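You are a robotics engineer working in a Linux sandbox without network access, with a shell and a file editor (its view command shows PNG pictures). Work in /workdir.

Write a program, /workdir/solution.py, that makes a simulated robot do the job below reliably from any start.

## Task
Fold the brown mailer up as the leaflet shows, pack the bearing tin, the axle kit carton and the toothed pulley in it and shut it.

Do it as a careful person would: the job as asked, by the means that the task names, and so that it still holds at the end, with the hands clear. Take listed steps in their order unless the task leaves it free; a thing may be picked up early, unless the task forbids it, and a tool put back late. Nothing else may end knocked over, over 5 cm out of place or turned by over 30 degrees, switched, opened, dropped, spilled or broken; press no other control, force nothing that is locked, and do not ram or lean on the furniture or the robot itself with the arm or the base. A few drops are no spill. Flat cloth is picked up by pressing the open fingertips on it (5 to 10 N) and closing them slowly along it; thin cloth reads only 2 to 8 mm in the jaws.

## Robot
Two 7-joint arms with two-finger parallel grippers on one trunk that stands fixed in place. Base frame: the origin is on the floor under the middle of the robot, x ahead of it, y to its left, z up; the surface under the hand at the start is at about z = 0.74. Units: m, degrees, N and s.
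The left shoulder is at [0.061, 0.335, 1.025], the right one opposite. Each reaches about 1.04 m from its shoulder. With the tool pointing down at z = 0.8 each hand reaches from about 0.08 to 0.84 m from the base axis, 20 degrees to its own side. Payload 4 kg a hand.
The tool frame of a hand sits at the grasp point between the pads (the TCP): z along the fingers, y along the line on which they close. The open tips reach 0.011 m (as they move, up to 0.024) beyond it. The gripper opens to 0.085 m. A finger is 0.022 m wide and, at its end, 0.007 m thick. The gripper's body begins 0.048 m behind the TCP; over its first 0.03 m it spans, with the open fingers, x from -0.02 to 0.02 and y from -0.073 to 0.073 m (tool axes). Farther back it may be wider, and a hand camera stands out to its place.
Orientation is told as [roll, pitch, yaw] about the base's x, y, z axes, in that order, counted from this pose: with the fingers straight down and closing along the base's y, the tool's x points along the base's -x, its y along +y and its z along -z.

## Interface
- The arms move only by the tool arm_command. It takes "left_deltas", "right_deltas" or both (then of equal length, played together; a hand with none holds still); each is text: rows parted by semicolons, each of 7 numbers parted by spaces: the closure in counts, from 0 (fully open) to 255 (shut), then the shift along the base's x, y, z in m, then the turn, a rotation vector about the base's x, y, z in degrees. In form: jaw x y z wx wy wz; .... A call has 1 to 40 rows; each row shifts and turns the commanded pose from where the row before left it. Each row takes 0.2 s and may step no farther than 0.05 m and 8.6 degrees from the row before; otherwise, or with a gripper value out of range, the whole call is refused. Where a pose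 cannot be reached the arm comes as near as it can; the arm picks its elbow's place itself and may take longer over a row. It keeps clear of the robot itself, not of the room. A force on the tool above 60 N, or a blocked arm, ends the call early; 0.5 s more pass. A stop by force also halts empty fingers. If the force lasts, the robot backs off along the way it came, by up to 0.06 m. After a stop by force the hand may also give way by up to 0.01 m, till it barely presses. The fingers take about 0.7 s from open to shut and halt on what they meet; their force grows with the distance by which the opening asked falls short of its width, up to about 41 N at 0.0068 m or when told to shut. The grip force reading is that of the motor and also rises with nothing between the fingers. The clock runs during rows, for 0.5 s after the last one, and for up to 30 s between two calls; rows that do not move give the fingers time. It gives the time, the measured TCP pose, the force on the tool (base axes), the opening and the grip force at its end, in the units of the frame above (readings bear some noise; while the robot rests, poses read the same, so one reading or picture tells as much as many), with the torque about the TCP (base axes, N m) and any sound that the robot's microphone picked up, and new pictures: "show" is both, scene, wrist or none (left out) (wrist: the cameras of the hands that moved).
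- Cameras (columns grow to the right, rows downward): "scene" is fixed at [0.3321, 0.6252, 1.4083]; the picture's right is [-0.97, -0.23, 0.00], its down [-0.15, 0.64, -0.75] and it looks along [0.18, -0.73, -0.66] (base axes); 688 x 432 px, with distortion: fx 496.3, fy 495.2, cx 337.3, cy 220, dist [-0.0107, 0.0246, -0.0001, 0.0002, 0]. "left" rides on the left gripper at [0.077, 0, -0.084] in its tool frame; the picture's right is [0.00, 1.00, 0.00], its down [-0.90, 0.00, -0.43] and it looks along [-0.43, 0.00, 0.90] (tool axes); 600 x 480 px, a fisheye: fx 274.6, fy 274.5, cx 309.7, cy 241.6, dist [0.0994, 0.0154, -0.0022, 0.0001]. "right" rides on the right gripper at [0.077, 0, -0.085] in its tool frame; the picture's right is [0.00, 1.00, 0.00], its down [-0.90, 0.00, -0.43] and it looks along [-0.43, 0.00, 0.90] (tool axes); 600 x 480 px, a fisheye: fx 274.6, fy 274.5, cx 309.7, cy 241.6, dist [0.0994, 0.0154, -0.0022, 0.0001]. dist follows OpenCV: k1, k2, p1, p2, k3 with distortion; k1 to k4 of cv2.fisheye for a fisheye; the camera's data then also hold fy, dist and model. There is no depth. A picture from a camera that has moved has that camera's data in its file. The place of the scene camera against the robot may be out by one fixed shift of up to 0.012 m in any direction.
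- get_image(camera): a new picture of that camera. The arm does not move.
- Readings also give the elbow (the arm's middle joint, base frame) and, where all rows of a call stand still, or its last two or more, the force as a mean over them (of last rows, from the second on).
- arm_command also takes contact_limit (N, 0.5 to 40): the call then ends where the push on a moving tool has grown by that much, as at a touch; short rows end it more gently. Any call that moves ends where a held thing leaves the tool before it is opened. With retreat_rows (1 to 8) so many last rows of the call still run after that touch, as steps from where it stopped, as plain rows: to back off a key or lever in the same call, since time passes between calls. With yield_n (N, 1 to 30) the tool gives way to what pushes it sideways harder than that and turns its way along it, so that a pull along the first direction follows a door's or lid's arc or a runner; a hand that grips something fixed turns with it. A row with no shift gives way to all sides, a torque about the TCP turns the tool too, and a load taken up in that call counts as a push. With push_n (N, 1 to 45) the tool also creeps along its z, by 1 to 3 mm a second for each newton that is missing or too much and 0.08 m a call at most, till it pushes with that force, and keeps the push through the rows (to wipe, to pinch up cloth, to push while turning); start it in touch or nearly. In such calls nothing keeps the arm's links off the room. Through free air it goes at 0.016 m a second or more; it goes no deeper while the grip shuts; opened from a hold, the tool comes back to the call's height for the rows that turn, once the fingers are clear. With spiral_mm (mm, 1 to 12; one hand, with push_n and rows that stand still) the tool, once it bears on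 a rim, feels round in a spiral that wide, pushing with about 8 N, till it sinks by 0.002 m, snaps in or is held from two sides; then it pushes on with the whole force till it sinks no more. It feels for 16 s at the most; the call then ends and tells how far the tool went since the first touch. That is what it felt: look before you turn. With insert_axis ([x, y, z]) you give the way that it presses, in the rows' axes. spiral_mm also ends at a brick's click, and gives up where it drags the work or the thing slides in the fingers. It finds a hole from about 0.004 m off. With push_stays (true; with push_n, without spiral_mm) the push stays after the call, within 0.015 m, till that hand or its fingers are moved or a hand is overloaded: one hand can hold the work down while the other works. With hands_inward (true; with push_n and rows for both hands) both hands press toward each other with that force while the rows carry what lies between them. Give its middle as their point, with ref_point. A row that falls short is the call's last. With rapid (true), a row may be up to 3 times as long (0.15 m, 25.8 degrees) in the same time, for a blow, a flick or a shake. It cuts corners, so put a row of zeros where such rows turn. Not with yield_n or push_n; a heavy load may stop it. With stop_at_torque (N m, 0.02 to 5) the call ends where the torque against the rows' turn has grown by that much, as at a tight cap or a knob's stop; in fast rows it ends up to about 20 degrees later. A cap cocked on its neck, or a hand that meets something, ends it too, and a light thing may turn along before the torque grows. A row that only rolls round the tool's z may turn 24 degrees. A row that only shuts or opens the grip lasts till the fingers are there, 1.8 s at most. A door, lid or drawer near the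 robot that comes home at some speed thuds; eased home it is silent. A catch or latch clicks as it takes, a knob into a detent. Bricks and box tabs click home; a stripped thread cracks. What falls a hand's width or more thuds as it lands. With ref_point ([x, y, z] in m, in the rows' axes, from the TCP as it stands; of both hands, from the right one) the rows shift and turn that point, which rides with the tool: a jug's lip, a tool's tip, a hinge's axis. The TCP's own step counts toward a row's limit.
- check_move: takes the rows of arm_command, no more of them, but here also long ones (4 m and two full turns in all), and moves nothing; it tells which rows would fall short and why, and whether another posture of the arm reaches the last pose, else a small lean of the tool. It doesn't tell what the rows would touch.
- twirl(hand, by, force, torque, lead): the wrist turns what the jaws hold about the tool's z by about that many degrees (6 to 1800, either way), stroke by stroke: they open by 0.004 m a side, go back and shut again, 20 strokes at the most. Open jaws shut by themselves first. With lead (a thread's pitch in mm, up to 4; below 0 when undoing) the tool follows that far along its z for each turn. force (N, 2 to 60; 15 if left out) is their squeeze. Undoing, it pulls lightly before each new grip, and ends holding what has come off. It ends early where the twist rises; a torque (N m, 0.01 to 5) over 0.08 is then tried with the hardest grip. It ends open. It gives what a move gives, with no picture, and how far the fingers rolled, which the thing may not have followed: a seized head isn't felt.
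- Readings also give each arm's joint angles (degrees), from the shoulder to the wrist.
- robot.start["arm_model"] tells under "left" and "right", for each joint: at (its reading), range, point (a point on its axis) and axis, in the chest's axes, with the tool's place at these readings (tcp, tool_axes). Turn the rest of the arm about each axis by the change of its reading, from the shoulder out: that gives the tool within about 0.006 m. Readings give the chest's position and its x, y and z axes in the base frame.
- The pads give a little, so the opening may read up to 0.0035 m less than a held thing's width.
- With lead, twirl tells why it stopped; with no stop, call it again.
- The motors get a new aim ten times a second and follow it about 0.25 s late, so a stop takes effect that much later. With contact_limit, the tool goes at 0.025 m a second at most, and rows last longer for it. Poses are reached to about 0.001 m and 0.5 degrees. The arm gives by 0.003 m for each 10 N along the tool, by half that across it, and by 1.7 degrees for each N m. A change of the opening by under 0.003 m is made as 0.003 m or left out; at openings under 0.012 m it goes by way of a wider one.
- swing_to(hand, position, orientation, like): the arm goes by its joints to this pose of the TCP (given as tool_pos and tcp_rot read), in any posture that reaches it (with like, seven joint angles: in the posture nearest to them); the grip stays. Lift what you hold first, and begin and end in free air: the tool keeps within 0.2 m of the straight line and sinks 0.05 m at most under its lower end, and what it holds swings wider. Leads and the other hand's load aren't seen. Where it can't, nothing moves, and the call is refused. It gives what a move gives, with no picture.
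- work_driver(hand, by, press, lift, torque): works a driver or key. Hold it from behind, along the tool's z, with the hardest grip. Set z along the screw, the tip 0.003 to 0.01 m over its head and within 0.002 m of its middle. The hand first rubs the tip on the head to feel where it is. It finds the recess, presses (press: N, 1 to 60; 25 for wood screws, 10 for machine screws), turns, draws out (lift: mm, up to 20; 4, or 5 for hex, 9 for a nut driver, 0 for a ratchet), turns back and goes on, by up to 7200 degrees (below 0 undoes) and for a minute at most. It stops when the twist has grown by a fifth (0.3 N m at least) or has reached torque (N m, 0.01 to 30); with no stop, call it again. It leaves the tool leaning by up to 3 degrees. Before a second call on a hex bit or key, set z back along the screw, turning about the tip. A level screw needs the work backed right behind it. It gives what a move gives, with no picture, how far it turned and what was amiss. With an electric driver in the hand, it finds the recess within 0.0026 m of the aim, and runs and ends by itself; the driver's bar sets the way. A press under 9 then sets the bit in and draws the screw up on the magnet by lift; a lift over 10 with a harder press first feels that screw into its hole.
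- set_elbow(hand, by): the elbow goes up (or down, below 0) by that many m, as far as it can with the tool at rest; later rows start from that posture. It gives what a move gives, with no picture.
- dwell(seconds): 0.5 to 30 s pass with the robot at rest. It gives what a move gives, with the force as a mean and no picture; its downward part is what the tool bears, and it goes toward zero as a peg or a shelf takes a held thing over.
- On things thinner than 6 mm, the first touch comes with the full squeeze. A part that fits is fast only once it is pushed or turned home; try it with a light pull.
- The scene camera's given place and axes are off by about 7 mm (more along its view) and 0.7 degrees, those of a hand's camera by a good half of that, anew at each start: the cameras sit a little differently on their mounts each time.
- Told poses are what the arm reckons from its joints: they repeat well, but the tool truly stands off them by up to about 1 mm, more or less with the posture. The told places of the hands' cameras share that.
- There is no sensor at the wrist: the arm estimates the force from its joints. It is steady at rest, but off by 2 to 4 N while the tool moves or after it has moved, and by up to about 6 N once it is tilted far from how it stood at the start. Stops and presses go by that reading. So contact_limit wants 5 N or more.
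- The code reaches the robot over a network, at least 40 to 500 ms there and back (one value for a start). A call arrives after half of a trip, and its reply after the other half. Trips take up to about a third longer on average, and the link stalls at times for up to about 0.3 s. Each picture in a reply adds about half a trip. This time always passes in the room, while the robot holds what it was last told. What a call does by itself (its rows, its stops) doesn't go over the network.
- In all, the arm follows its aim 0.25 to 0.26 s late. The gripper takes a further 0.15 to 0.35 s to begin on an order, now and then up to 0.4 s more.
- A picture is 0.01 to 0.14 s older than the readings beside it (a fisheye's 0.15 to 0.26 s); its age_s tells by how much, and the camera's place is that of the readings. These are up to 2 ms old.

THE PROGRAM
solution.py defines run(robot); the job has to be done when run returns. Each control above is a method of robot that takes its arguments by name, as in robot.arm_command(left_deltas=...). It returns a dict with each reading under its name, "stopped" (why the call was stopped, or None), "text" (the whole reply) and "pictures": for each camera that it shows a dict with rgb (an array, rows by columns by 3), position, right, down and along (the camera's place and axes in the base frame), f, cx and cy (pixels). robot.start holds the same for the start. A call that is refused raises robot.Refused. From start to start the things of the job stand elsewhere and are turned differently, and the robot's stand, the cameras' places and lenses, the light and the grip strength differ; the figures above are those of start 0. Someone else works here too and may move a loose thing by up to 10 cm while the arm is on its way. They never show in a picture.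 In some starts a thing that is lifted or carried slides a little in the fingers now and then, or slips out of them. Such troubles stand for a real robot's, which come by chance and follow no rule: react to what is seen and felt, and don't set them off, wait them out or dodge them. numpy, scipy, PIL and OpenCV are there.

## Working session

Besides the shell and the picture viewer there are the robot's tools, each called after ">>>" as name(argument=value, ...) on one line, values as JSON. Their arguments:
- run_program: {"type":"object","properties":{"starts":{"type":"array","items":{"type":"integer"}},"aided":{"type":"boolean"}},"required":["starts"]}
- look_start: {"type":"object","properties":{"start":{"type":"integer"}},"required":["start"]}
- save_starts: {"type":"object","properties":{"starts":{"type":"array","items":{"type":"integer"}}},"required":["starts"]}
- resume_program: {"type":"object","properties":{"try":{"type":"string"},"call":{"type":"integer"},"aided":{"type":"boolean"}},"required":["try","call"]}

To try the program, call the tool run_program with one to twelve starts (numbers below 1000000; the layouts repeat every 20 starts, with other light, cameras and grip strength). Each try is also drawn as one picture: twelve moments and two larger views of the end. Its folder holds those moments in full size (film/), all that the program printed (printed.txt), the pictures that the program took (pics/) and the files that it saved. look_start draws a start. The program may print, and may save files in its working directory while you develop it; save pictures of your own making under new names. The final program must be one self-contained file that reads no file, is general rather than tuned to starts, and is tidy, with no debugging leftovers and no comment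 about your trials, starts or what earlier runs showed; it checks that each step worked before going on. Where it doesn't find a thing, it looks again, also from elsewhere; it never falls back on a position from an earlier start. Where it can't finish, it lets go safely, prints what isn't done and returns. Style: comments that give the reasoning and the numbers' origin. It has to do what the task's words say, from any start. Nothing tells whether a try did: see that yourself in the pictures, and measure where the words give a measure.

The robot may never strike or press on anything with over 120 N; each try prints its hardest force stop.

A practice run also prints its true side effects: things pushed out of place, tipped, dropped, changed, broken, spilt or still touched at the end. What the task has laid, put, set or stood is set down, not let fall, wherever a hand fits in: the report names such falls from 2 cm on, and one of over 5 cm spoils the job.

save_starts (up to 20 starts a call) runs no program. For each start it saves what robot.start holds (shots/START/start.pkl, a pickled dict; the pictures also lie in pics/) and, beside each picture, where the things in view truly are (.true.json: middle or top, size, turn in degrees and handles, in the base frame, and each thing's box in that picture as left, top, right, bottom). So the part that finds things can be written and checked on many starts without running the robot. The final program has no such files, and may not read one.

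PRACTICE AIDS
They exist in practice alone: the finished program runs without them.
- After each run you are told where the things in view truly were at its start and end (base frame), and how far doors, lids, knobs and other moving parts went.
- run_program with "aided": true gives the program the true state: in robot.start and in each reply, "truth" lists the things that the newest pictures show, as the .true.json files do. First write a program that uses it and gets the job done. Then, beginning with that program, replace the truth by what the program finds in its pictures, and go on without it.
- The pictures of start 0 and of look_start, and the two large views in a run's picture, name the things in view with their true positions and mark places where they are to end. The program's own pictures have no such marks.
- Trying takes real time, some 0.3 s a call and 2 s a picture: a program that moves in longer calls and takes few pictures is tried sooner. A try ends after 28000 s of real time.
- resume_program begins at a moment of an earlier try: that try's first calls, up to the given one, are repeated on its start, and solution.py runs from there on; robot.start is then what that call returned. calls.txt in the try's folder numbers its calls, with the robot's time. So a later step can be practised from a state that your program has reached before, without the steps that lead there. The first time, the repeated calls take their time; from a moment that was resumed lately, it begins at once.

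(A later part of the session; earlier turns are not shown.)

```bash
cd /workdir; wc -l src/p*.py; cat src/p1_shape.py src/p2_arms.py
```

```text
  184 src/p1_shape.py
  168 src/p2_arms.py
  355 src/p3_eyes.py
  191 src/p4_moves.py
  846 src/p5_job.py
   16 src/p6_run.py
 1760 total
"""Fold the brown mailer as its leaflet shows, pack three things in it and shut it.

Lengths are in mm and angles in degrees. The mailer's own frame has its origin under the middle of
the base panel: u runs toward the right side wall, v toward the lid and w up. A side and the hand
that works on it are both called k (+1 right, -1 left); an end is e (+1 back, -1 front).
"""
import itertools
import re
from collections import namedtuple
from functools import partial

import cv2
import numpy as np
from scipy.spatial.transform import Rotation

U, V, W = np.eye(3)
RIGHT, LEFT, BACK, FRONT = 1, -1, 1, -1
SIDE = {RIGHT: 'right', LEFT: 'left'}
END = {BACK: 'back', FRONT: 'front'}
TABLE = 740.0  # height of the table top, from the task


class Trouble(Exception):
    """A step did not come out as it should."""


def sin(a):
    return np.sin(np.radians(a))


def cos(a):
    return np.cos(np.radians(a))


def tan(a):
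    return np.tan(np.radians(a))


def norm(a):
    return float(np.linalg.norm(a))


def unit(a):
    return np.asarray(a, float) / norm(a)


def wrap(a, turn=360):
    return (a + turn / 2) % turn - turn / 2


def rot(axis, angle):
    x, y, z = unit(axis)
    K = np.array([[0, -z, y], [z, 0, -x], [-y, x, 0]])
    return np.eye(3) + sin(angle) * K + (1 - cos(angle)) * K @ K


class Frame(namedtuple('Frame', 'x y yaw')):
    """The place of something that lies on the table."""

    @property
    def R(self):
        return rot(W, self.yaw)

    @property
    def origin(self):
        return np.array([self.x, self.y, TABLE])

    def to_base(self, points):
        return np.asarray(points, float) @ self.R.T + self.origin

    def to_local(self, points):
        return (np.asarray(points, float) - self.origin) @ self.R

    def toward(self, other, part):
        return Frame(self.x + part * (other.x - self.x), self.y + part * (other.y - self.y),
                     self.yaw + part * wrap(other.yaw - self.yaw))

    def apart(self, other, radius=200):
        """About how far a point that far from the origin moves between the two places."""
        turn = abs(np.radians(wrap(other.yaw - self.yaw)))
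        return np.hypot(other.x - self.x, other.y - self.y) + radius * turn


# ---------------------------------------------------------------- the mailer

CARD = 3.0  # thickness; the creases lie in the middle of it
BACK_CREASE, LID_CREASE, TUCK_CREASE = 56.5, 125.6, 235.1  # v on the flat blank
WING_CREASE, EAR_CREASE, OUTER_CREASE, INNER_CREASE = 77.0, 85.0, 88.3, 164.0  # u
RIM = 72.0  # w of the top of the finished box

Panel = namedtuple('Panel', 'parent hinge outward outline')


def wall(e):
    return END[e] + ' wall'


def ear(k, e):
    return '%s %s ear' % (SIDE[k], END[e])


def wing(k):
    return SIDE[k] + ' lid wing'


def side_panels(k):
    return [SIDE[k] + name for name in (' outer wall', ' wall top', ' inner wall')]


def cut_blank():
    """The blank as convex panels, measured on pictures of it lying flat."""
    def band(u, v0, v1):
        return [(-u, v0), (u, v0), (u, v1), (-u, v1)]

    panels = {'base': Panel(None, None, None, band(OUTER_CREASE, -BACK_CREASE, BACK_CREASE))}
    for e in END:
        panels[wall(e)] = Panel('base', (0, e * BACK_CREASE), e * V,
                                band(EAR_CREASE, e * BACK_CREASE, e * LID_CREASE))
    panels['lid'] = Panel(wall(BACK), (0, LID_CREASE), V, band(WING_CREASE, LID_CREASE, TUCK_CREASE))
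    half = [(72.7, TUCK_CREASE)] + [(51 + 21.7 * cos(a), 276.9 + 21.7 * sin(a)) for a in (0, 30, 60, 90)]
    panels['tuck flap'] = Panel('lid', (0, TUCK_CREASE), V, half + [(-u, v) for u, v in half[::-1]])
    for k in SIDE:
        def add(name, parent, outline):
            panels[name] = Panel(parent, (k * outline[0][0], 0), k * U, [(k * u, v) for u, v in outline])

        def mirrored(half):
            return half + [(u, -v) for u, v in half[::-1]]

        for e in END:
            outline = [(EAR_CREASE, 59.5), (137.3, 59.5), (137.3, 107.7), (113, 121.6), (EAR_CREASE, 124)]
            add(ear(k, e), wall(e), [(u, e * v) for u, v in outline])
        outer, top, inner = side_panels(k)
        add(outer, 'base', mirrored([(OUTER_CREASE, 58.2), (157.3, 58.2)]))
        add(top, outer, mirrored([(157.3, 54), (INNER_CREASE, 54)]))
        add(inner, top, mirrored([(INNER_CREASE, 54), (232.3, 50.7)]))
        add(wing(k), 'lid', [(WING_CREASE, 126.7), (92, 131.4), (106, 139), (119, 151), (137, 174.5), (137, 208),
                             (WING_CREASE, 229.5)])
    return panels


PANELS = cut_blank()


def placing(name, angles):
    """(R, t) that takes a panel from its place in the flat blank to its place at these creases."""
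    panel = PANELS[name]
    if panel.parent is None:
        return np.eye(3), np.zeros(3)
    parent_R, parent_t = placing(panel.parent, angles)
    hinge = np.array([*panel.hinge, CARD / 2])
    R = rot(np.cross(panel.outward, W), angles.get(name, 0))
    return parent_R @ R, parent_R @ (hinge - R @ hinge) + parent_t


def outer_face(name, angles, u, v, off=0):
    """The point (u, v) of a panel's outer face, stood off from it, and the face's normal."""
    R, t = placing(name, angles)
    return R @ np.array([u, v, -off]) + t, -R @ W


class Mailer:
    """What is known of the mailer: where it lies and how far each crease is bent."""

    def __init__(self):
        self.frame = None
        self.angles = dict.fromkeys(PANELS, 0.0)


class Item:
    """A thing to pack. Its frame's x runs along its length; it is gripped across its width.

    The hue is its colour's direction in the plane of View's red and blue.
    """

    def __init__(self, name, length, width, hue):
        self.name, self.length, self.width, self.hue = name, length, width, hue
        self.is_round = length == width
        self.height = 16
        self.frame = None
        self.packed = False

    @property
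    def radius(self):
        return self.width / 2 if self.is_round else np.hypot(self.length, self.width) / 2


# ---------------------------------------------------------------- the arms

OPEN = 85.0
WRIST = 310.0  # from the TCP back to the wrist, from the arm's model
SHOULDER = {k: np.array([61.0, -k * 335.0, 1025.0]) for k in SIDE}
POSTURE = [-51, 53, -62, 109, 0, 41, 91]  # either arm beside the mailer, its elbow out and no joint near a stop
STRAIGHT_DOWN = np.diag([-1.0, 1.0, -1.0])  # the tool's axes at roll = pitch = yaw = 0


def reach(gap):
    """How far the fingertips stand beyond the TCP: 11 open, 24 shut, on the arc of a 57 mm link."""
    return np.sqrt(57.2 ** 2 - (gap / 2 - 4.9) ** 2) - 32.1 - 0.9 * (1 - gap / OPEN)


def axes(up, camera):
    """Tool axes with the wrist toward `up` and the camera as nearly as may be toward `camera`."""
    z = -unit(up)
    x = unit(camera - z * (z @ camera))
    return np.stack([x, np.cross(z, x), z], 1)


def heading_of(k, R):
    """The hand's roll from 'camera toward the robot', counted the way the wrist is free to go.

    The last joint has about 45 degrees of room to the other side, hence the range -45 to 315.
    """
    x, z = R[:, 0], R[:, 2]
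    x = x - x[2] * (z - W) / (z[2] - 1)  # the camera's side once the lean is taken out
    return (np.degrees(np.arctan2(k * x[1], -x[0])) + 45) % 360 - 45


def upright(k, heading):
    return rot(W, -k * heading) @ STRAIGHT_DOWN


class Pose(namedtuple('Pose', 'tip R gap step', defaults=(OPEN, 40.0))):
    """The point between the fingertips, the tool's axes, the opening, and the mm per row to get there."""

    @property
    def tcp(self):
        return self.tip - self.R[:, 2] * reach(self.gap)

    def shifted(self, by):
        return self._replace(tip=self.tip + by)

    def raised_to(self, height):
        return self.shifted(W * max(0.0, height - self.tip[2]))

    def drawn_back(self, by):
        return self.shifted(-by * self.R[:, 2])

    def slow(self, step):
        return self._replace(step=step)

    def with_gap(self, gap):
        """The hand stays where it is and only the fingers move."""
        return self._replace(tip=self.tcp + self.R[:, 2] * reach(gap), gap=gap)

    def in_base(self, frame):
        return self._replace(tip=frame.to_base(self.tip), R=frame.R @ self.R)

    def in_frame(self, frame):
        return self._replace(tip=frame.to_local(self.tip), R=frame.R.T @ self.R)


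def stretch(k, pose):
    """Distance from the shoulder to the wrist; the elbow's range allows 245 to 735."""
    return norm(pose.tcp - WRIST * pose.R[:, 2] - SHOULDER[k])


class Arms:
    """Turns poses in the base frame into rows, and keeps track of what each hand was last told."""

    def __init__(self, robot):
        self.robot = robot
        self.reading = robot.start
        self.told = {k: self.measured(k) for k in SIDE}
        self.heard = ''

    def call(self, control, **arguments):
        try:
            self.reading = getattr(self.robot, control)(**arguments)
        except self.robot.Refused as refusal:
            for k in SIDE:
                self.settle(k)
            raise Trouble('a move was refused: %s' % refusal) from refusal

    def gap(self, k):
        return 1000 * self.reading[SIDE[k] + '_finger_gap']

    def force(self, k):
        return np.array(self.reading[SIDE[k] + '_wrist_force'])

    def measured(self, k):
        gap = float(np.clip(self.gap(k), 0, OPEN))
        R = Rotation.from_euler('xyz', self.reading[SIDE[k] + '_tcp_rot'], degrees=True).as_matrix() @ STRAIGHT_DOWN
        return Pose(1000 * np.array(self.reading[SIDE[k] + '_tool_pos']) + R[:, 2] * reach(gap), R, gap)

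    def settle(self, k):
        """Take the reading for what the hand was told: right in free air, and after any stop."""
        self.told[k] = self.measured(k).with_gap(self.told[k].gap)

    def rows(self, k, poses):
        """Cuts the way through these poses into steps that a row may take."""
        rows, last = [], self.told[k]
        for pose in poses:
            a, b = heading_of(k, last.R), heading_of(k, pose.R)
            legs = [pose]
            if abs(a - b) > 150:  # the shortest turn might lead through the wrist's stop
                legs.insert(0, pose._replace(tip=(last.tip + pose.tip) / 2, R=upright(k, (a + b) / 2)))
            for leg in legs:
                turn = Rotation.from_matrix(leg.R @ last.R.T).as_rotvec()
                # A row may turn by 8.6 degrees at most.
                n = int(np.ceil(max(1, norm(leg.tcp - last.tcp) / leg.step - 1e-6, np.degrees(norm(turn)) / 8)))
                for part in np.arange(1, n + 1) / n:
                    R = Rotation.from_rotvec(turn * part).as_matrix() @ last.R
                    tcp = last.tcp + part * (leg.tcp - last.tcp)
                    rows.append(leg._replace(tip=tcp + R[:, 2] * reach(leg.gap), R=R))
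                last = leg
        return rows

    def move(self, ways, carrying=False, **options):
        """Takes each hand through its poses. Returns True if a contact_limit or the loss of a load ended the move."""
        plan = {k: self.rows(k, poses) for k, poses in ways.items()}
        length = max(map(len, plan.values()))
        for first in range(0, length, 40):
            deltas = {}
            for k, rows in plan.items():
                text = []
                for i in range(first, min(length, first + 40)):
                    pose, last = rows[min(i, len(rows) - 1)], self.told[k]
                    turn = np.degrees(Rotation.from_matrix(pose.R @ last.R.T).as_rotvec())
                    jaw = round(255 * (1 - pose.gap / (OPEN + 0.2)))
                    text.append('%d %.6f %.6f %.6f %.4f %.4f %.4f' % (jaw, *(pose.tcp - last.tcp) / 1000, *turn))
                    self.told[k] = pose
                deltas[SIDE[k] + '_deltas'] = ';'.join(text)
            self.call('arm_command', **deltas, **options)
            self.heard += ' '.join(re.findall(r'heard:(.*)', self.reading['text']))
            why = self.reading['stopped'] or ('out of reach' if 'out of reach' in self.reading['text'] else None)
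            if why:
                for k in plan:
                    self.settle(k)
                if 'left the tool' in why:
                    if carrying:
                        return True
                    # Card that springs off a finger sets this off too; callers check the opening.
                    row = first + int(re.search(r'row (\d+)', why).group(1)) - 1
                    return self.move({k: rows[min(row, len(rows) - 1):] for k, rows in plan.items()}, **options)
                if 'contact_limit' in options and 'reach' not in why:
                    return True
                raise Trouble('a move ended early: ' + why)
        return False

    def swing(self, k, pose):
        """Goes there by the joints, into the posture that all later moves are laid out for."""
        turn = Rotation.from_matrix(pose.R @ STRAIGHT_DOWN).as_euler('xyz', degrees=True)
        self.call('swing_to', hand=SIDE[k], position=(pose.tcp / 1000).tolist(), orientation=turn.tolist(),
                  like=POSTURE)
        self.settle(k)

    def wrist_flipped(self, k):
        """A move that straightens the wrist may leave it bent the other way, with its stops elsewhere."""
        return self.reading[SIDE[k] + '_joint angles'][5] < 0

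    def wait(self, seconds):
        self.call('dwell', seconds=seconds)
```

```bash
cd /workdir; cat src/p3_eyes.py
```

```text
# ---------------------------------------------------------------- the pictures

MATCH = 0.15  # a right fit leaves under a tenth of the card unexplained, a wrong one a third
PIXEL = 1 / 275  # about what one pixel of a hand's camera spans, in radians


def square(n):
    return np.ones((n, n), np.uint8)


def grown(mask, n):
    return cv2.dilate(np.uint8(mask), square(n)) > 0


def opened(mask, n):
    return cv2.morphologyEx(np.uint8(mask), cv2.MORPH_OPEN, square(n)) > 0


def blobs(mask, least):
    """The connected parts of a mask that have at least that many pixels, the largest first."""
    _, labels, stats, _ = cv2.connectedComponentsWithStats(np.uint8(mask))
    areas = stats[1:, cv2.CC_STAT_AREA]
    return [labels == i + 1 for i in np.argsort(-areas) if areas[i] >= least]


def thinned(rows, most):
    return rows[np.linspace(0, len(rows) - 1, most).astype(int)] if len(rows) > most else rows


class View:
    """A picture from a hand's fisheye camera, its pixels sorted by colour.

    Colours are log ratios of red and blue to green, counted from the table's own, which takes out
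    the light and the camera's cast. Card is warmer than the table by about 0.8 (red minus blue).
    """

    def __init__(self, hand, picture, error):
        self.hand, self.lens = hand, picture
        self.told_at = 1000 * np.array(picture['position'])
        self.told_R = np.stack([picture[axis] for axis in ('right', 'down', 'along')], 1)
        self.mount(error)
        rgb = cv2.GaussianBlur(np.float32(picture['rgb']), (0, 0), 0.7) + 4
        self.pixels = np.moveaxis(np.indices(rgb.shape[:2])[::-1], 0, -1)
        red, blue, light = np.log(rgb[..., 0] / rgb[..., 1]), np.log(rgb[..., 2] / rgb[..., 1]), rgb.mean(2)
        x, y = np.moveaxis(self.on_plane(self.pixels)[..., :2], -1, 0)
        # The table's colour is taken from the nearly grey pixels in front of the robot.
        ahead = (abs(x - 500) < 150) & (abs(y) < 600)
        grey = ahead & (abs(red - blue + 0.1) < 0.3) & (abs(red + blue) < 0.3) & (light > 70)
        if grey.sum() < 500:
            grey = light >= np.median(light)
        self.red, self.blue = red - np.median(red[grey]), blue - np.median(blue[grey])
        self.light = light / np.median(light[grey])
        self.warmth, self.chroma = self.red - self.blue, np.hypot(self.red, self.blue)
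        self.hue = np.degrees(np.arctan2(self.blue, self.red))
        self.glare = rgb.min(2) > 240
        self.card = (self.warmth > 0.45) & (abs(self.hue + 50) < 18) & (self.light > 0.12)
        self.table = opened((self.chroma < 0.16) & (self.light > 0.5), 3)

    def mount(self, error):
        """Moves the camera from its told place: a shift and a turn along its own axes."""
        self.at = self.told_at + self.told_R @ error[:3]
        self.R = self.told_R @ Rotation.from_rotvec(np.radians(error[3:])).as_matrix()

    def bent(self, angle):
        return angle * np.polyval([*self.lens['dist'][::-1], 1], angle ** 2)

    def project(self, points):
        x, y, z = np.moveaxis((points - self.at) @ self.R, -1, 0)
        aside = np.hypot(x, y) + 1e-9
        scale = self.bent(np.minimum(np.arctan2(aside, z), 1.5)) / aside
        lens = self.lens
        return np.stack([lens['f'] * x * scale + lens['cx'], lens['fy'] * y * scale + lens['cy']], -1)

    def rays(self, pixels):
        """Unit vectors in the camera's axes."""
        x, y = (pixels[..., 0] - self.lens['cx']) / self.lens['f'], (pixels[..., 1] - self.lens['cy']) / self.lens['fy']
        aside, angles = np.hypot(x, y) + 1e-9, np.linspace(0, 1.5, 300)
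        angle = np.interp(aside, self.bent(angles), angles)
        return np.stack([x / aside * np.sin(angle), y / aside * np.sin(angle), np.cos(angle)], -1)

    def on_plane(self, pixels, height=0.0):
        """Where these pixels' rays come down to that height over the table; far off if they never do."""
        rays = self.rays(pixels) @ self.R.T
        return self.at + rays * (TABLE + height - self.at[2]) / np.minimum(rays[..., 2:], -1e-3)

    def sample(self, image, points):
        """The image's values where these points show, and 0 outside the picture."""
        column, row = np.moveaxis(np.round(self.project(points)).astype(int), -1, 0)
        inside = (column >= 0) & (column < image.shape[1]) & (row >= 0) & (row < image.shape[0])
        return np.where(inside, image[row * inside, column * inside], 0)

    def trace(self, near, far):
        """Finds card against the table between these x; beyond, the floor and the leaflet's drawings are brown too."""
        x, y = np.moveaxis(self.on_plane(self.pixels)[..., :2], -1, 0)
        zone = (x > near) & (x < far) & (abs(y) < 560)
        card = opened(self.card & zone, 3)
        table = sum(blobs(self.table & zone, 600), np.zeros_like(zone))  # but not what shows through the slots
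        self.verdict = card.astype(np.int8) - table
        probes = self.pixels[::8, ::8][self.verdict[::8, ::8] != 0]
        self.probes, self.probe_is_card = self.rays(probes), card[probes[:, 1], probes[:, 0]]
        level, between = self.warmth - 0.36, grown(card, 7) & grown(table, 7) & zone
        outline = []
        for step in ((0, 1), (1, 0)):
            beside = np.roll(level, (-step[1], -step[0]), (0, 1))
            crossing = between & (level * beside < 0)
            outline.append(self.pixels[crossing] + np.outer(level[crossing] / (level - beside)[crossing], step))
        self.outline = self.rays(thinned(np.vstack(outline), 700))
        return self


# ---------------------------------------------------------------- matching the mailer to pictures

def slab(outline):
    return np.array([(u, v, w) for w in (0, CARD) for u, v in outline], float)


SLABS = {name: slab(panel.outline) for name, panel in PANELS.items()}
FIRST_CORNER = np.cumsum([0] + [len(corners) for corners in SLABS.values()])


def corners_at(angles):
    """The corners of all panels in one array, in the mailer's frame."""
    return np.vstack([SLABS[name] @ R.T + t for name in PANELS for R, t in [placing(name, angles)]])


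def normals(a, b):
    n = np.cross(a, b)
    return n / np.linalg.norm(n, axis=-1, keepdims=True)


def nearest_edges(view, corners, rays):
    """How many pixels each ray passes outside the mailer's silhouette, and the two corners of the edge it is nearest.

    Each panel is convex, so it shows as a convex cone; the mailer is the union of those cones.
    """
    seen = (corners - view.at) @ view.R
    distance, edges = np.full(len(rays), np.inf), np.zeros((len(rays), 2), int)
    for first, last in zip(FIRST_CORNER, FIRST_CORNER[1:]):
        own = seen[first:last]
        flat = own @ axes(-own.mean(0), np.array([0.6, 0.8, 1e-3]))
        ring = first + cv2.convexHull(np.float32(flat[:, :2] / np.maximum(flat[:, 2:], 1)), returnPoints=False).ravel()
        pairs = np.stack([np.roll(ring, -1), ring], 1)
        outside = rays @ normals(seen[pairs[:, 0]], seen[pairs[:, 1]]).T / PIXEL
        nearer = outside.max(1) < distance
        distance[nearer], edges[nearer] = outside.max(1)[nearer], pairs[outside.argmax(1)[nearer]]
    return distance, edges


def mismatch(views, corners):
    """The area in which pictures and model disagree about what is card, as a part of the card's area."""
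    wrong = 0
    for view in views:
        distance, _ = nearest_edges(view, corners, view.probes)
        wrong += np.sum(np.where(view.probe_is_card, distance, -distance) > 2)
    return wrong / max(1, sum(view.probe_is_card.sum() for view in views))


def fit_outline(views, model, guess, spread):
    """The parameters for which model(parameters), the mailer's corners, best follows the traced outlines.

    Gauss-Newton with weights that shut out points ever nearer the silhouette, so that a hand in
    the way does no harm. `spread` tells how far each parameter may reasonably be from its guess.
    """
    def residuals(values, edges):
        corners, parts = model(values), []
        for view, pairs in zip(views, edges):
            seen = (corners - view.at) @ view.R
            # The traced outline runs 0.7 pixels inside the card's true edge.
            parts.append(np.sum(view.outline * normals(seen[pairs[:, 0]], seen[pairs[:, 1]]), 1) / PIXEL + 0.7)
        return np.concatenate(parts)

    values = np.array(guess, float)
    for reach_px in (24, 16, 12, 8, 6, 5, 4, 3, 3, 2.5, 2.5):
        corners = model(values)
        edges = [nearest_edges(view, corners, view.outline)[1] for view in views]
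        off = residuals(values, edges)
        slope = np.stack([residuals(values + 0.01 * step, edges) - off for step in np.eye(len(values))], 1) / 0.01
        weight = np.maximum(0, 1 - (off / reach_px) ** 2) ** 2 / 10  # some ten neighbours err together
        prior = 1 / np.square(spread)
        values -= np.linalg.solve(slope.T * weight @ slope + np.diag(prior),
                                  slope.T * weight @ off + prior * (values - guess))
    model(values)
    return values


def lattice(panel):
    outline = np.float32(panel.outline)
    return np.reshape([(u, v, CARD) for u in range(-220, 221, 22) for v in range(-110, 290, 22)
                       if cv2.pointPolygonTest(outline, (u, v), False) > 0], (-1, 3))


def likely_places(views, angles, xs, ys, yaws):
    """Of a grid of places, a few distinct ones at which most of the mailer would show as card."""
    spots = np.vstack([lattice(panel) @ R.T + t for name, panel in PANELS.items() for R, t in [placing(name, angles)]])
    origins = np.array([(x, y, TABLE) for x in xs for y in ys], float)
    scores = np.array([sum(view.sample(view.verdict, origins[:, None] + spots @ rot(W, yaw).T).sum(1) for view in views)
                       for yaw in yaws])
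    places = []
    for turn, origin in zip(*np.unravel_index(np.argsort(-scores, axis=None)[:300], scores.shape)):
        place = Frame(*origins[origin, :2], yaws[turn])
        if all(place.apart(other) > 50 for other in places):
            places.append(place)
    return places[:4]


# ---------------------------------------------------------------- the things to pack in pictures

def coloured_blobs(view, item):
    """The pixels of each patch in the thing's colour. Glare may turn much of the carton pale or white."""
    tint = (abs(wrap(view.hue - item.hue)) < 20) & (view.light > 0.15)
    strong = opened(tint & (view.chroma > (0.18 if item.is_round else 0.5)), 2)
    if strong.sum() < 25:
        return []
    patch = tint & (view.chroma > 0.45 * np.median(view.chroma[strong]))  # about halfway across a blurred edge
    if not item.is_round:
        patch |= opened(tint & (view.chroma > 0.12) & (view.light > 1.1) | view.glare, 3)
    joined = cv2.morphologyEx(np.uint8(opened(patch, 2)), cv2.MORPH_CLOSE, square(7))
    return [view.pixels[blob] for blob in blobs(joined, 80) if np.sum(blob & strong) > 25]


def sighting(view, item, floor):
    """Where the thing lies if this picture shows all of its top, else None.

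    Its shaded sides may or may not pass for its colour, so it is placed by the edges of its top
    that face away from the camera.
    """
    for pixels in coloured_blobs(view, item):
        points = view.on_plane(pixels, floor + item.height)
        (x, y), size, yaw = cv2.minAreaRect(np.float32(points[:, :2]))
        away = np.array([x, y, TABLE]) - view.at
        yaw = np.degrees(np.arctan2(away[1], away[0])) if item.is_round else yaw + 90 * (size[0] < size[1])
        frame = Frame(x, y, yaw)
        local, slant = frame.to_local(points)[:, :2], (away @ frame.R)[:2] / -away[2]
        half, allowed = np.array([item.length, item.width]) / 2, 3 + 2 * PIXEL * norm(away)
        extra = local.max(0) - local.min(0) - 2 * half
        whole = (pixels.min(0) > 2).all() and (pixels.max(0) < view.pixels[-1, -1] - 2).all()
        if whole and norm(slant) < 1.4 and all(extra > -allowed) and all(extra < allowed + item.height * abs(slant)):
            middle = (local.max(0) + local.min(0) + np.maximum(extra, 0) * np.clip(4 * slant, -1, 1)) / 2
            return Frame(*frame.to_base([*middle, 0])[:2], frame.yaw)
    return None


class Eyes:
    """Keeps the mailer and the things to pack up to date from the hands' cameras."""

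    def __init__(self, robot, box):
        self.robot, self.box = robot, box
        self.mounts = {k: np.zeros(6) for k in SIDE}
        self.table_edge = self.leaflet_x = None
        self.latest = []

    def pictures(self, hands=SIDE):
        self.latest = [View(k, self.robot.get_image(camera=SIDE[k])['pictures'][SIDE[k]], self.mounts[k])
                       for k in hands]
        return self.latest

    def find_bounds(self, views):
        """Finds the table's front edge and the nearest point of the leaflet's foot."""
        xs, ys = np.arange(100, 900, 4.0), np.arange(-500, 501, 4.0)
        grid = np.stack([*np.meshgrid(xs, ys, indexing='ij'), np.full((len(xs), len(ys)), TABLE)], -1)
        table = sum(view.sample(view.table, grid) for view in views) > 0
        self.table_edge = xs[np.argmax(table.mean(1) > 0.5)]
        # The leaflet's white is warmer than the table by 0.16; two cameras must agree on it.
        paper = sum(view.sample((abs(view.warmth - 0.19) < 0.09) & (view.light > 1.0), grid) for view in views) > 1
        parts = blobs(opened(paper & (grid[..., 0] > self.table_edge + 350), 2), 150)
        self.leaflet_x = min([xs[-1]] + [grid[part][:, 0].min() - 8 for part in parts])

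    def traced(self, views):
        return [view.trace(self.table_edge + 6, self.leaflet_x) for view in views]

    def survey(self, views):
        """Finds the flat blank anywhere on the table, and from it how the cameras sit on their mounts."""
        def model(values):
            for view in views:
                view.mount(values[3:9] if view.hand == RIGHT else values[9:])
            return Frame(*values[:3]).to_base(flat)

        self.find_bounds(views)
        self.traced(views)
        flat = corners_at({})
        xs, ys, yaws = np.arange(self.table_edge + 60, 680, 20), np.arange(-300, 301, 20), np.arange(-180, 180, 8)
        for place in likely_places(views[-2:], {}, xs, ys, yaws):
            # The task gives the cameras' errors: some 4 mm, more along the view, and 0.4 degrees in all.
            values = fit_outline(views, model, [*place] + [0] * 12, [50, 50, 20] + [4, 4, 8, 0.3, 0.3, 0.3] * 2)
            self.fitness = [mismatch([view], model(values)) for view in views]  # DEV
            if all(mismatch([view], model(values)) < MATCH for view in views):
                self.box.frame, self.mounts = Frame(*values[:3]), {RIGHT: values[3:9], LEFT: values[9:]}
                return True
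        return False

    def find_item(self, item, views, floor=0.0):
        """Takes the thing's place from the nearest camera that shows all of it."""
        found = [(norm(frame.origin - view.at), frame)
                 for view in views for frame in [sighting(view, item, floor)] if frame]
        if found:
            item.frame = min(found)[1]
        return bool(found)

    def spot_item(self, item, views, floor=0.0):
        """The middle of the largest patch in the thing's colour: rough, but it does for a thing partly hidden."""
        patches = [(len(pixels), view.on_plane(pixels, floor + item.height).mean(0).tolist())
                   for view in views for pixels in coloured_blobs(view, item)]
        patches = [(size, spot) for size, spot in patches
                   if self.table_edge < spot[0] < self.leaflet_x and abs(spot[1]) < 620]
        return np.array(max(patches)[1]) if patches else None

    def match(self, views, frame, creases):
        """The mailer's place and creases that best fit the pictures, from a guess of the place."""
        def corners(frame, angles):
            return frame.to_base(corners_at(angles))

        def refined(frame, angles):
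            def unpacked(values):
                return Frame(*values[:3]), {**angles, **dict(zip(spread, values[3:]))}

            return unpacked(fit_outline(views, lambda values: corners(*unpacked(values)),
                                        [*frame] + [angles[name] for name in spread], [20, 20, 10, *spread.values()]))

        angles = self.box.angles
        spread = dict.fromkeys(creases, 10)
        if angles[wall(BACK)] > 30:  # the lid is up in the air, where it may have been brushed
            spread = {**dict.fromkeys(['lid', 'tuck flap', *map(wing, SIDE), *map(wall, END)], 2), **spread}
        frame, angles = refined(frame, angles)
        for name in creases:  # a crease may be too far off for the fit to find it
            def cost(angle):
                return mismatch(views, corners(frame, {**angles, name: angle})) + abs(angle - angles[name]) / 1e4

            best = min([angles[name], *range(-20, 131, 8)], key=cost)
            if best != angles[name]:
                frame, angles = refined(frame, {**angles, name: best})
        return mismatch(views, corners(frame, angles)), frame, angles

    def choose_shape(self, views, shapes):
        """Of these sets of crease angles, takes the one that looks most like the pictures."""
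        self.traced(views)
        self.box.angles.update(min(shapes, key=lambda shape: mismatch(
            views, self.box.frame.to_base(corners_at({**self.box.angles, **shape})))))

    def follow_mailer(self, views, creases):
        """Updates the mailer's place and these creases. If it isn't where it was, 15 cm around are searched."""
        self.traced(views)
        x, y, yaw = self.box.frame
        best = self.match(views, self.box.frame, creases)
        if best[0] > MATCH / 3:
            around = np.arange(-150, 151, 12)
            for place in likely_places(views, self.box.angles, x + around, y + around, yaw + np.arange(-48, 49, 6))[:2]:
                best = min(best, self.match(views, place, creases), key=lambda found: found[0])
        self.fitness = best[0]  # DEV
        if best[0] > MATCH:
            return False
        self.box.frame = best[1]
        self.box.angles.update(best[2])
        return True
```

```bash
cd /workdir; cat src/p4_moves.py src/p6_run.py
```

```text
# ---------------------------------------------------------------- where the hands go, in the mailer's frame

def on_face(point, normal, R, gap=0.0):
    """The fingertips (each 22 by 7 at its end) just touch a face at that point."""
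    return Pose(point + normal * (11 * abs(R[:, 0] @ normal) + (7 + gap / 2) * abs(R[:, 1] @ normal)), R, gap)


def pressing(u, v, up, camera, gap=0.0, w=CARD):
    return on_face(np.array([u, v, w], float), W, axes(up, camera), gap)


def viewing(k):
    """Beside the mailer, clear of the upright lid, with the camera looking in and down on all of it."""
    return Pose(np.array([k * 200.0, -10, 150]), axes(W + k * U, -k * U))


def overlooking(k):
    """The camera over the open box, so that no wall hides its floor."""
    return viewing(k)._replace(tip=np.array([k * 10.0, -38, 165]))


def flap_hold(k):
    """Two fingertips 92 apart on the flat side flap, far enough out for a wing to swing past."""
    return pressing(k * 205, 0, W + 0.55 * k * U, -k * U, OPEN)


def front_grip(k, wall_angle, gap=0.0):
    """The fingers astride the front wall beside its notch, with no camera toward the other hand."""
    R, t = placing(wall(FRONT), {wall(FRONT): wall_angle})
    return Pose(R @ np.array([k * 30, -102, CARD / 2]) + t, R @ axes(0.3 * k * U - V, k * U), gap)


def tipping(k, pose, angle):
    """The pose turned with the box as that is tipped onto its bottom edge on side k."""
    R, edge = rot(V, k * angle), k * OUTER_CREASE * U
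    return pose._replace(tip=edge + R @ (pose.tip - edge), R=R @ pose.R)


def pad_edge_at(point, lean, outward, camera, gap, finger):
    """The end of the outer (+1) or inner (-1) pad at a point, the wrist leaning outward."""
    inward = W * sin(lean) - outward * cos(lean)
    return Pose(point + finger * inward * gap / 2, axes(outward * sin(lean) + W * cos(lean), camera), gap)


def ear_lift(e, angle, press=0.0, under=0.0):
    """The outer pad of the half-open right hand on the cut edge of an ear, which so ends up between the fingers.

    The pad is aimed `press` nearer the crease than the edge is, and its end `under` below the edge.
    """
    lean = np.interp(angle, [0, 10], [8, 20])
    edge, _ = outer_face(ear(RIGHT, e), {ear(RIGHT, e): angle}, EAR_CREASE + 51 - press, e * 88)
    slope = min(lean, 90 - angle)  # along the pad, or along the ear once that is the steeper
    return pad_edge_at(edge - under * (U * sin(slope) + W * cos(slope)), lean, U, e * V, 36.0, 1)


def ear_grip(e, wall_angle, ear_angle=None, gap=0.0, off=0.0):
    """The right hand holds the right ear of an end wall by its faces.

    The ear is flattened as the wall rises, and bent back a little past 110 degrees, where the hand
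    would otherwise come down on the side flap.
    """
    if ear_angle is None:
        ear_angle = np.interp(wall_angle, [0, 88, 110, 146], [80, 0, -5, -25])
    R, t = placing(ear(RIGHT, e), {wall(e): wall_angle, ear(RIGHT, e): ear_angle})
    slant, v = (26, 96) if e == BACK else (16, 101)
    up = U * cos(slant) + e * V * sin(slant)
    return Pose(R @ np.array([104, e * v, CARD / 2 + off]) + t, R @ axes(up, e * V), gap)


def ear_push(k, e, wall_angle, ear_angle, off=0.0):
    """The shut fingers on the outside of an ear, 30 mm above the wall's crease.

    At the back the hand starts low, to pass under the lid's wing, and ends leaning away from the lid.
    While it is low its camera is turned up, or the wrist's last joint would run into its stop.
    """
    point, normal = outer_face(ear(k, e), {wall(e): wall_angle, ear(k, e): ear_angle},
                               k * (EAR_CREASE + np.interp(ear_angle, [45, 90], [41, 36])), e * (BACK_CREASE + 30), off)
    steps = [-10, 20, 45, 65, 90, 130, 170]
    out = np.interp(ear_angle, steps, [62, 62, 58, 48, 34, 15, 0] if e == BACK else [20, 20, 20, 20, 20, 12, 0])
    forward = np.interp(ear_angle, steps, [-14, -8, 5, 14, 21, 25, 26] if e == BACK else [0, 0, 0, 0, -2, -6, -8])
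    camera = W * np.interp(out, [34, 62], [0, 0.55]) - V
    return on_face(point, normal, axes(W + k * U * tan(out) - V * tan(forward) / cos(out), camera))


def back_nudge(k, wall_angle, off=0.0):
    """The shut fingers on the outside of the back wall; they come from the side, under the lid's wing."""
    face = outer_face(wall(BACK), {wall(BACK): wall_angle}, k * 68, BACK_CREASE + 52, off)
    return on_face(*face, axes(0.8 * k * U + 0.55 * V + 0.45 * W, V))


def side_scoop(k):
    """The shut fingers 12 mm under the end of a side flap that has been tipped 40 mm off the table."""
    return Pose(np.array([k * 214.0, -6, 11]), axes(k * U * sin(50) + W * cos(50), -V), 0.0)


def side_fork(k, outer, bend):
    """The inner finger rolls the inner wall over while the outer one comes up behind the outer wall.

    `bend` is the sum of the two upper creases. A crease yields at about 14 degrees, and the one
    nearer the base bears the greater moment, so it takes nearly all of the first 100 degrees.
    """
    inner = np.interp(bend, [0, 26, 103], [0, 13, 13])
    names = side_panels(k)
    total = outer + bend
    point, _ = outer_face(names[2], dict(zip(names, (outer, bend - inner, inner))),
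                          k * (INNER_CREASE + np.interp(total, [100, 180], [46, 38])), -6,
                          np.interp(total, [50, 100, 180], [9, 7, 1]))
    return pad_edge_at(point, np.interp(total, [40, 100, 140, 180], [62, 55, 42, 32]), k * U, -V, 57.0, -1)


def side_pinch(k, lean, w, gap=57.0, u=92):
    """The outer pad at the outside of the side wall, the inner one on the inner wall."""
    return pad_edge_at(np.array([k * u, -6.0, w]), lean, k * U, -V, gap, 1)


def side_press(u, w, gap):
    """The fingers astride a side wall.

    The palm is 72 behind their tips, as high as the wall; leaning makes it touch first.
    """
    return Pose(np.array([u, 14.0, w]), axes(W - V * tan(28), -V), gap)


def rim_hold(k):
    """The shut fingers on top of a finished side wall, leaning out of the other hand's way."""
    return pressing(k * 80, -22, W + 1.1 * k * U, -V, w=RIM)


def wall_pinch(k, gap=0.0):
    """The fingers astride the front half of a finished side wall, leaning away from a folded wing."""
    return Pose(np.array([k * 85.0, -20, 52]), axes(W - V * tan(30), -V), gap)


def tuck_grip(k, lid, tuck, gap=0.0):
    """The hand comes from the side and holds the tuck flap by its faces, so that rolling it bends the flap.

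    The camera starts below the hand, which leaves the wrist's last joint room for the roll.
    """
    R, t = placing('tuck flap', {wall(BACK): 90, 'lid': lid, 'tuck flap': tuck})
    return Pose(R @ np.array([k * 50, TUCK_CREASE + 36, CARD / 2]) + t, R @ axes(k * U + V * tan(14), -V), gap)


def wing_axes(k, angles):
    """The hand comes from the side, a little from above, its pads parallel to the lid."""
    return placing('lid', angles)[0] @ axes(k * U + V * tan(10), V)


def wing_push(k, angles, wing_angle, off=0.0, gap=60.0):
    """The front finger of the open hand on the outside of a wing; the other one is behind the lid."""
    point, normal = outer_face(wing(k), {**angles, wing(k): wing_angle}, k * (WING_CREASE + 48), LID_CREASE + 60, off)
    R = wing_axes(k, angles)
    y = R[:, 1] * np.sign(R[:, 1] @ placing('lid', angles)[0] @ W)
    corners = [-3.5 * y, 3.5 * y, 8.5 * y - 8 * R[:, 2]]  # the fingertip's section; its back is slanted
    stand_off = 11 * abs(R[:, 0] @ normal) + max(-corner @ normal for corner in corners)
    return Pose(point + normal * stand_off - y * (gap / 2 + 3.5), R, gap)


def wing_pinch(k, angles, gap):
    """The fingers astride the lid and its wing, a pad's length past their crease; the back one comes to lie on the lid."""
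    R, t = placing('lid', angles)
    point = np.array([k * (WING_CREASE - 34), LID_CREASE + 70, min(gap / 2, 9)])
    return Pose(R @ point + t, wing_axes(k, angles), gap)


def rim_pin(k):
    """One fingertip on a side wall's top. The other catches on its outside, so both stay out of the wing's way."""
    return pad_edge_at(np.array([k * 93.0, -24, RIM]), 45, k * U, -V, 6.5, -1)


def lid_finger(k, lid, behind_edge, lean, gap, off=0.0):
    """The hand astride the lid's front edge, leaning forward, with only its back fingertip on the lid."""
    point, _ = outer_face('lid', {wall(BACK): 90, 'lid': lid}, k * 20, TUCK_CREASE - behind_edge, off)
    return pad_edge_at(point, lean, -V, -k * U, gap, -1)


def tuck_squeeze(k, lid, tuck):
    """The back fingertip on the lid and the front one 40 mm out on the tuck flap, so that closing bends the flap.

    The back one slides away from the edge as the flap comes round, which keeps the hand fairly upright.
    """
    angles = {wall(BACK): 90, 'lid': lid, 'tuck flap': tuck}
    back, _ = outer_face('lid', angles, k * 20, TUCK_CREASE - np.interp(tuck, [55, 115], [28, 45]))
    front, _ = outer_face('tuck flap', angles, k * 20, TUCK_CREASE + 40)
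    return Pose((back + front) / 2, axes(np.cross(U, back - front), -k * U), norm(back - front))


def lid_press(k, angles, off=0.0):
    """The shut fingers on top of the lid, just behind the tuck flap."""
    return on_face(*outer_face('lid', angles, k * 10, TUCK_CREASE - 15, off), axes(W + 0.25 * k * U - 0.1 * V, -V))


def run(robot):
    job = Job(robot)
    steps = job.steps()
    try:
        while steps:
            job.attempt(steps[0][1])
            del steps[0]
        print('The mailer is folded, packed and shut.')
    except Exception as trouble:  # whatever it was, the hands are to end empty and clear
        print('Stopped: %s. Not done: %s.' % (trouble, ', '.join(name for name, _ in steps)))
        try:
            job.let_go()
        except Trouble as trouble:
            print('The hands could not be drawn clear: %s.' % trouble)
```

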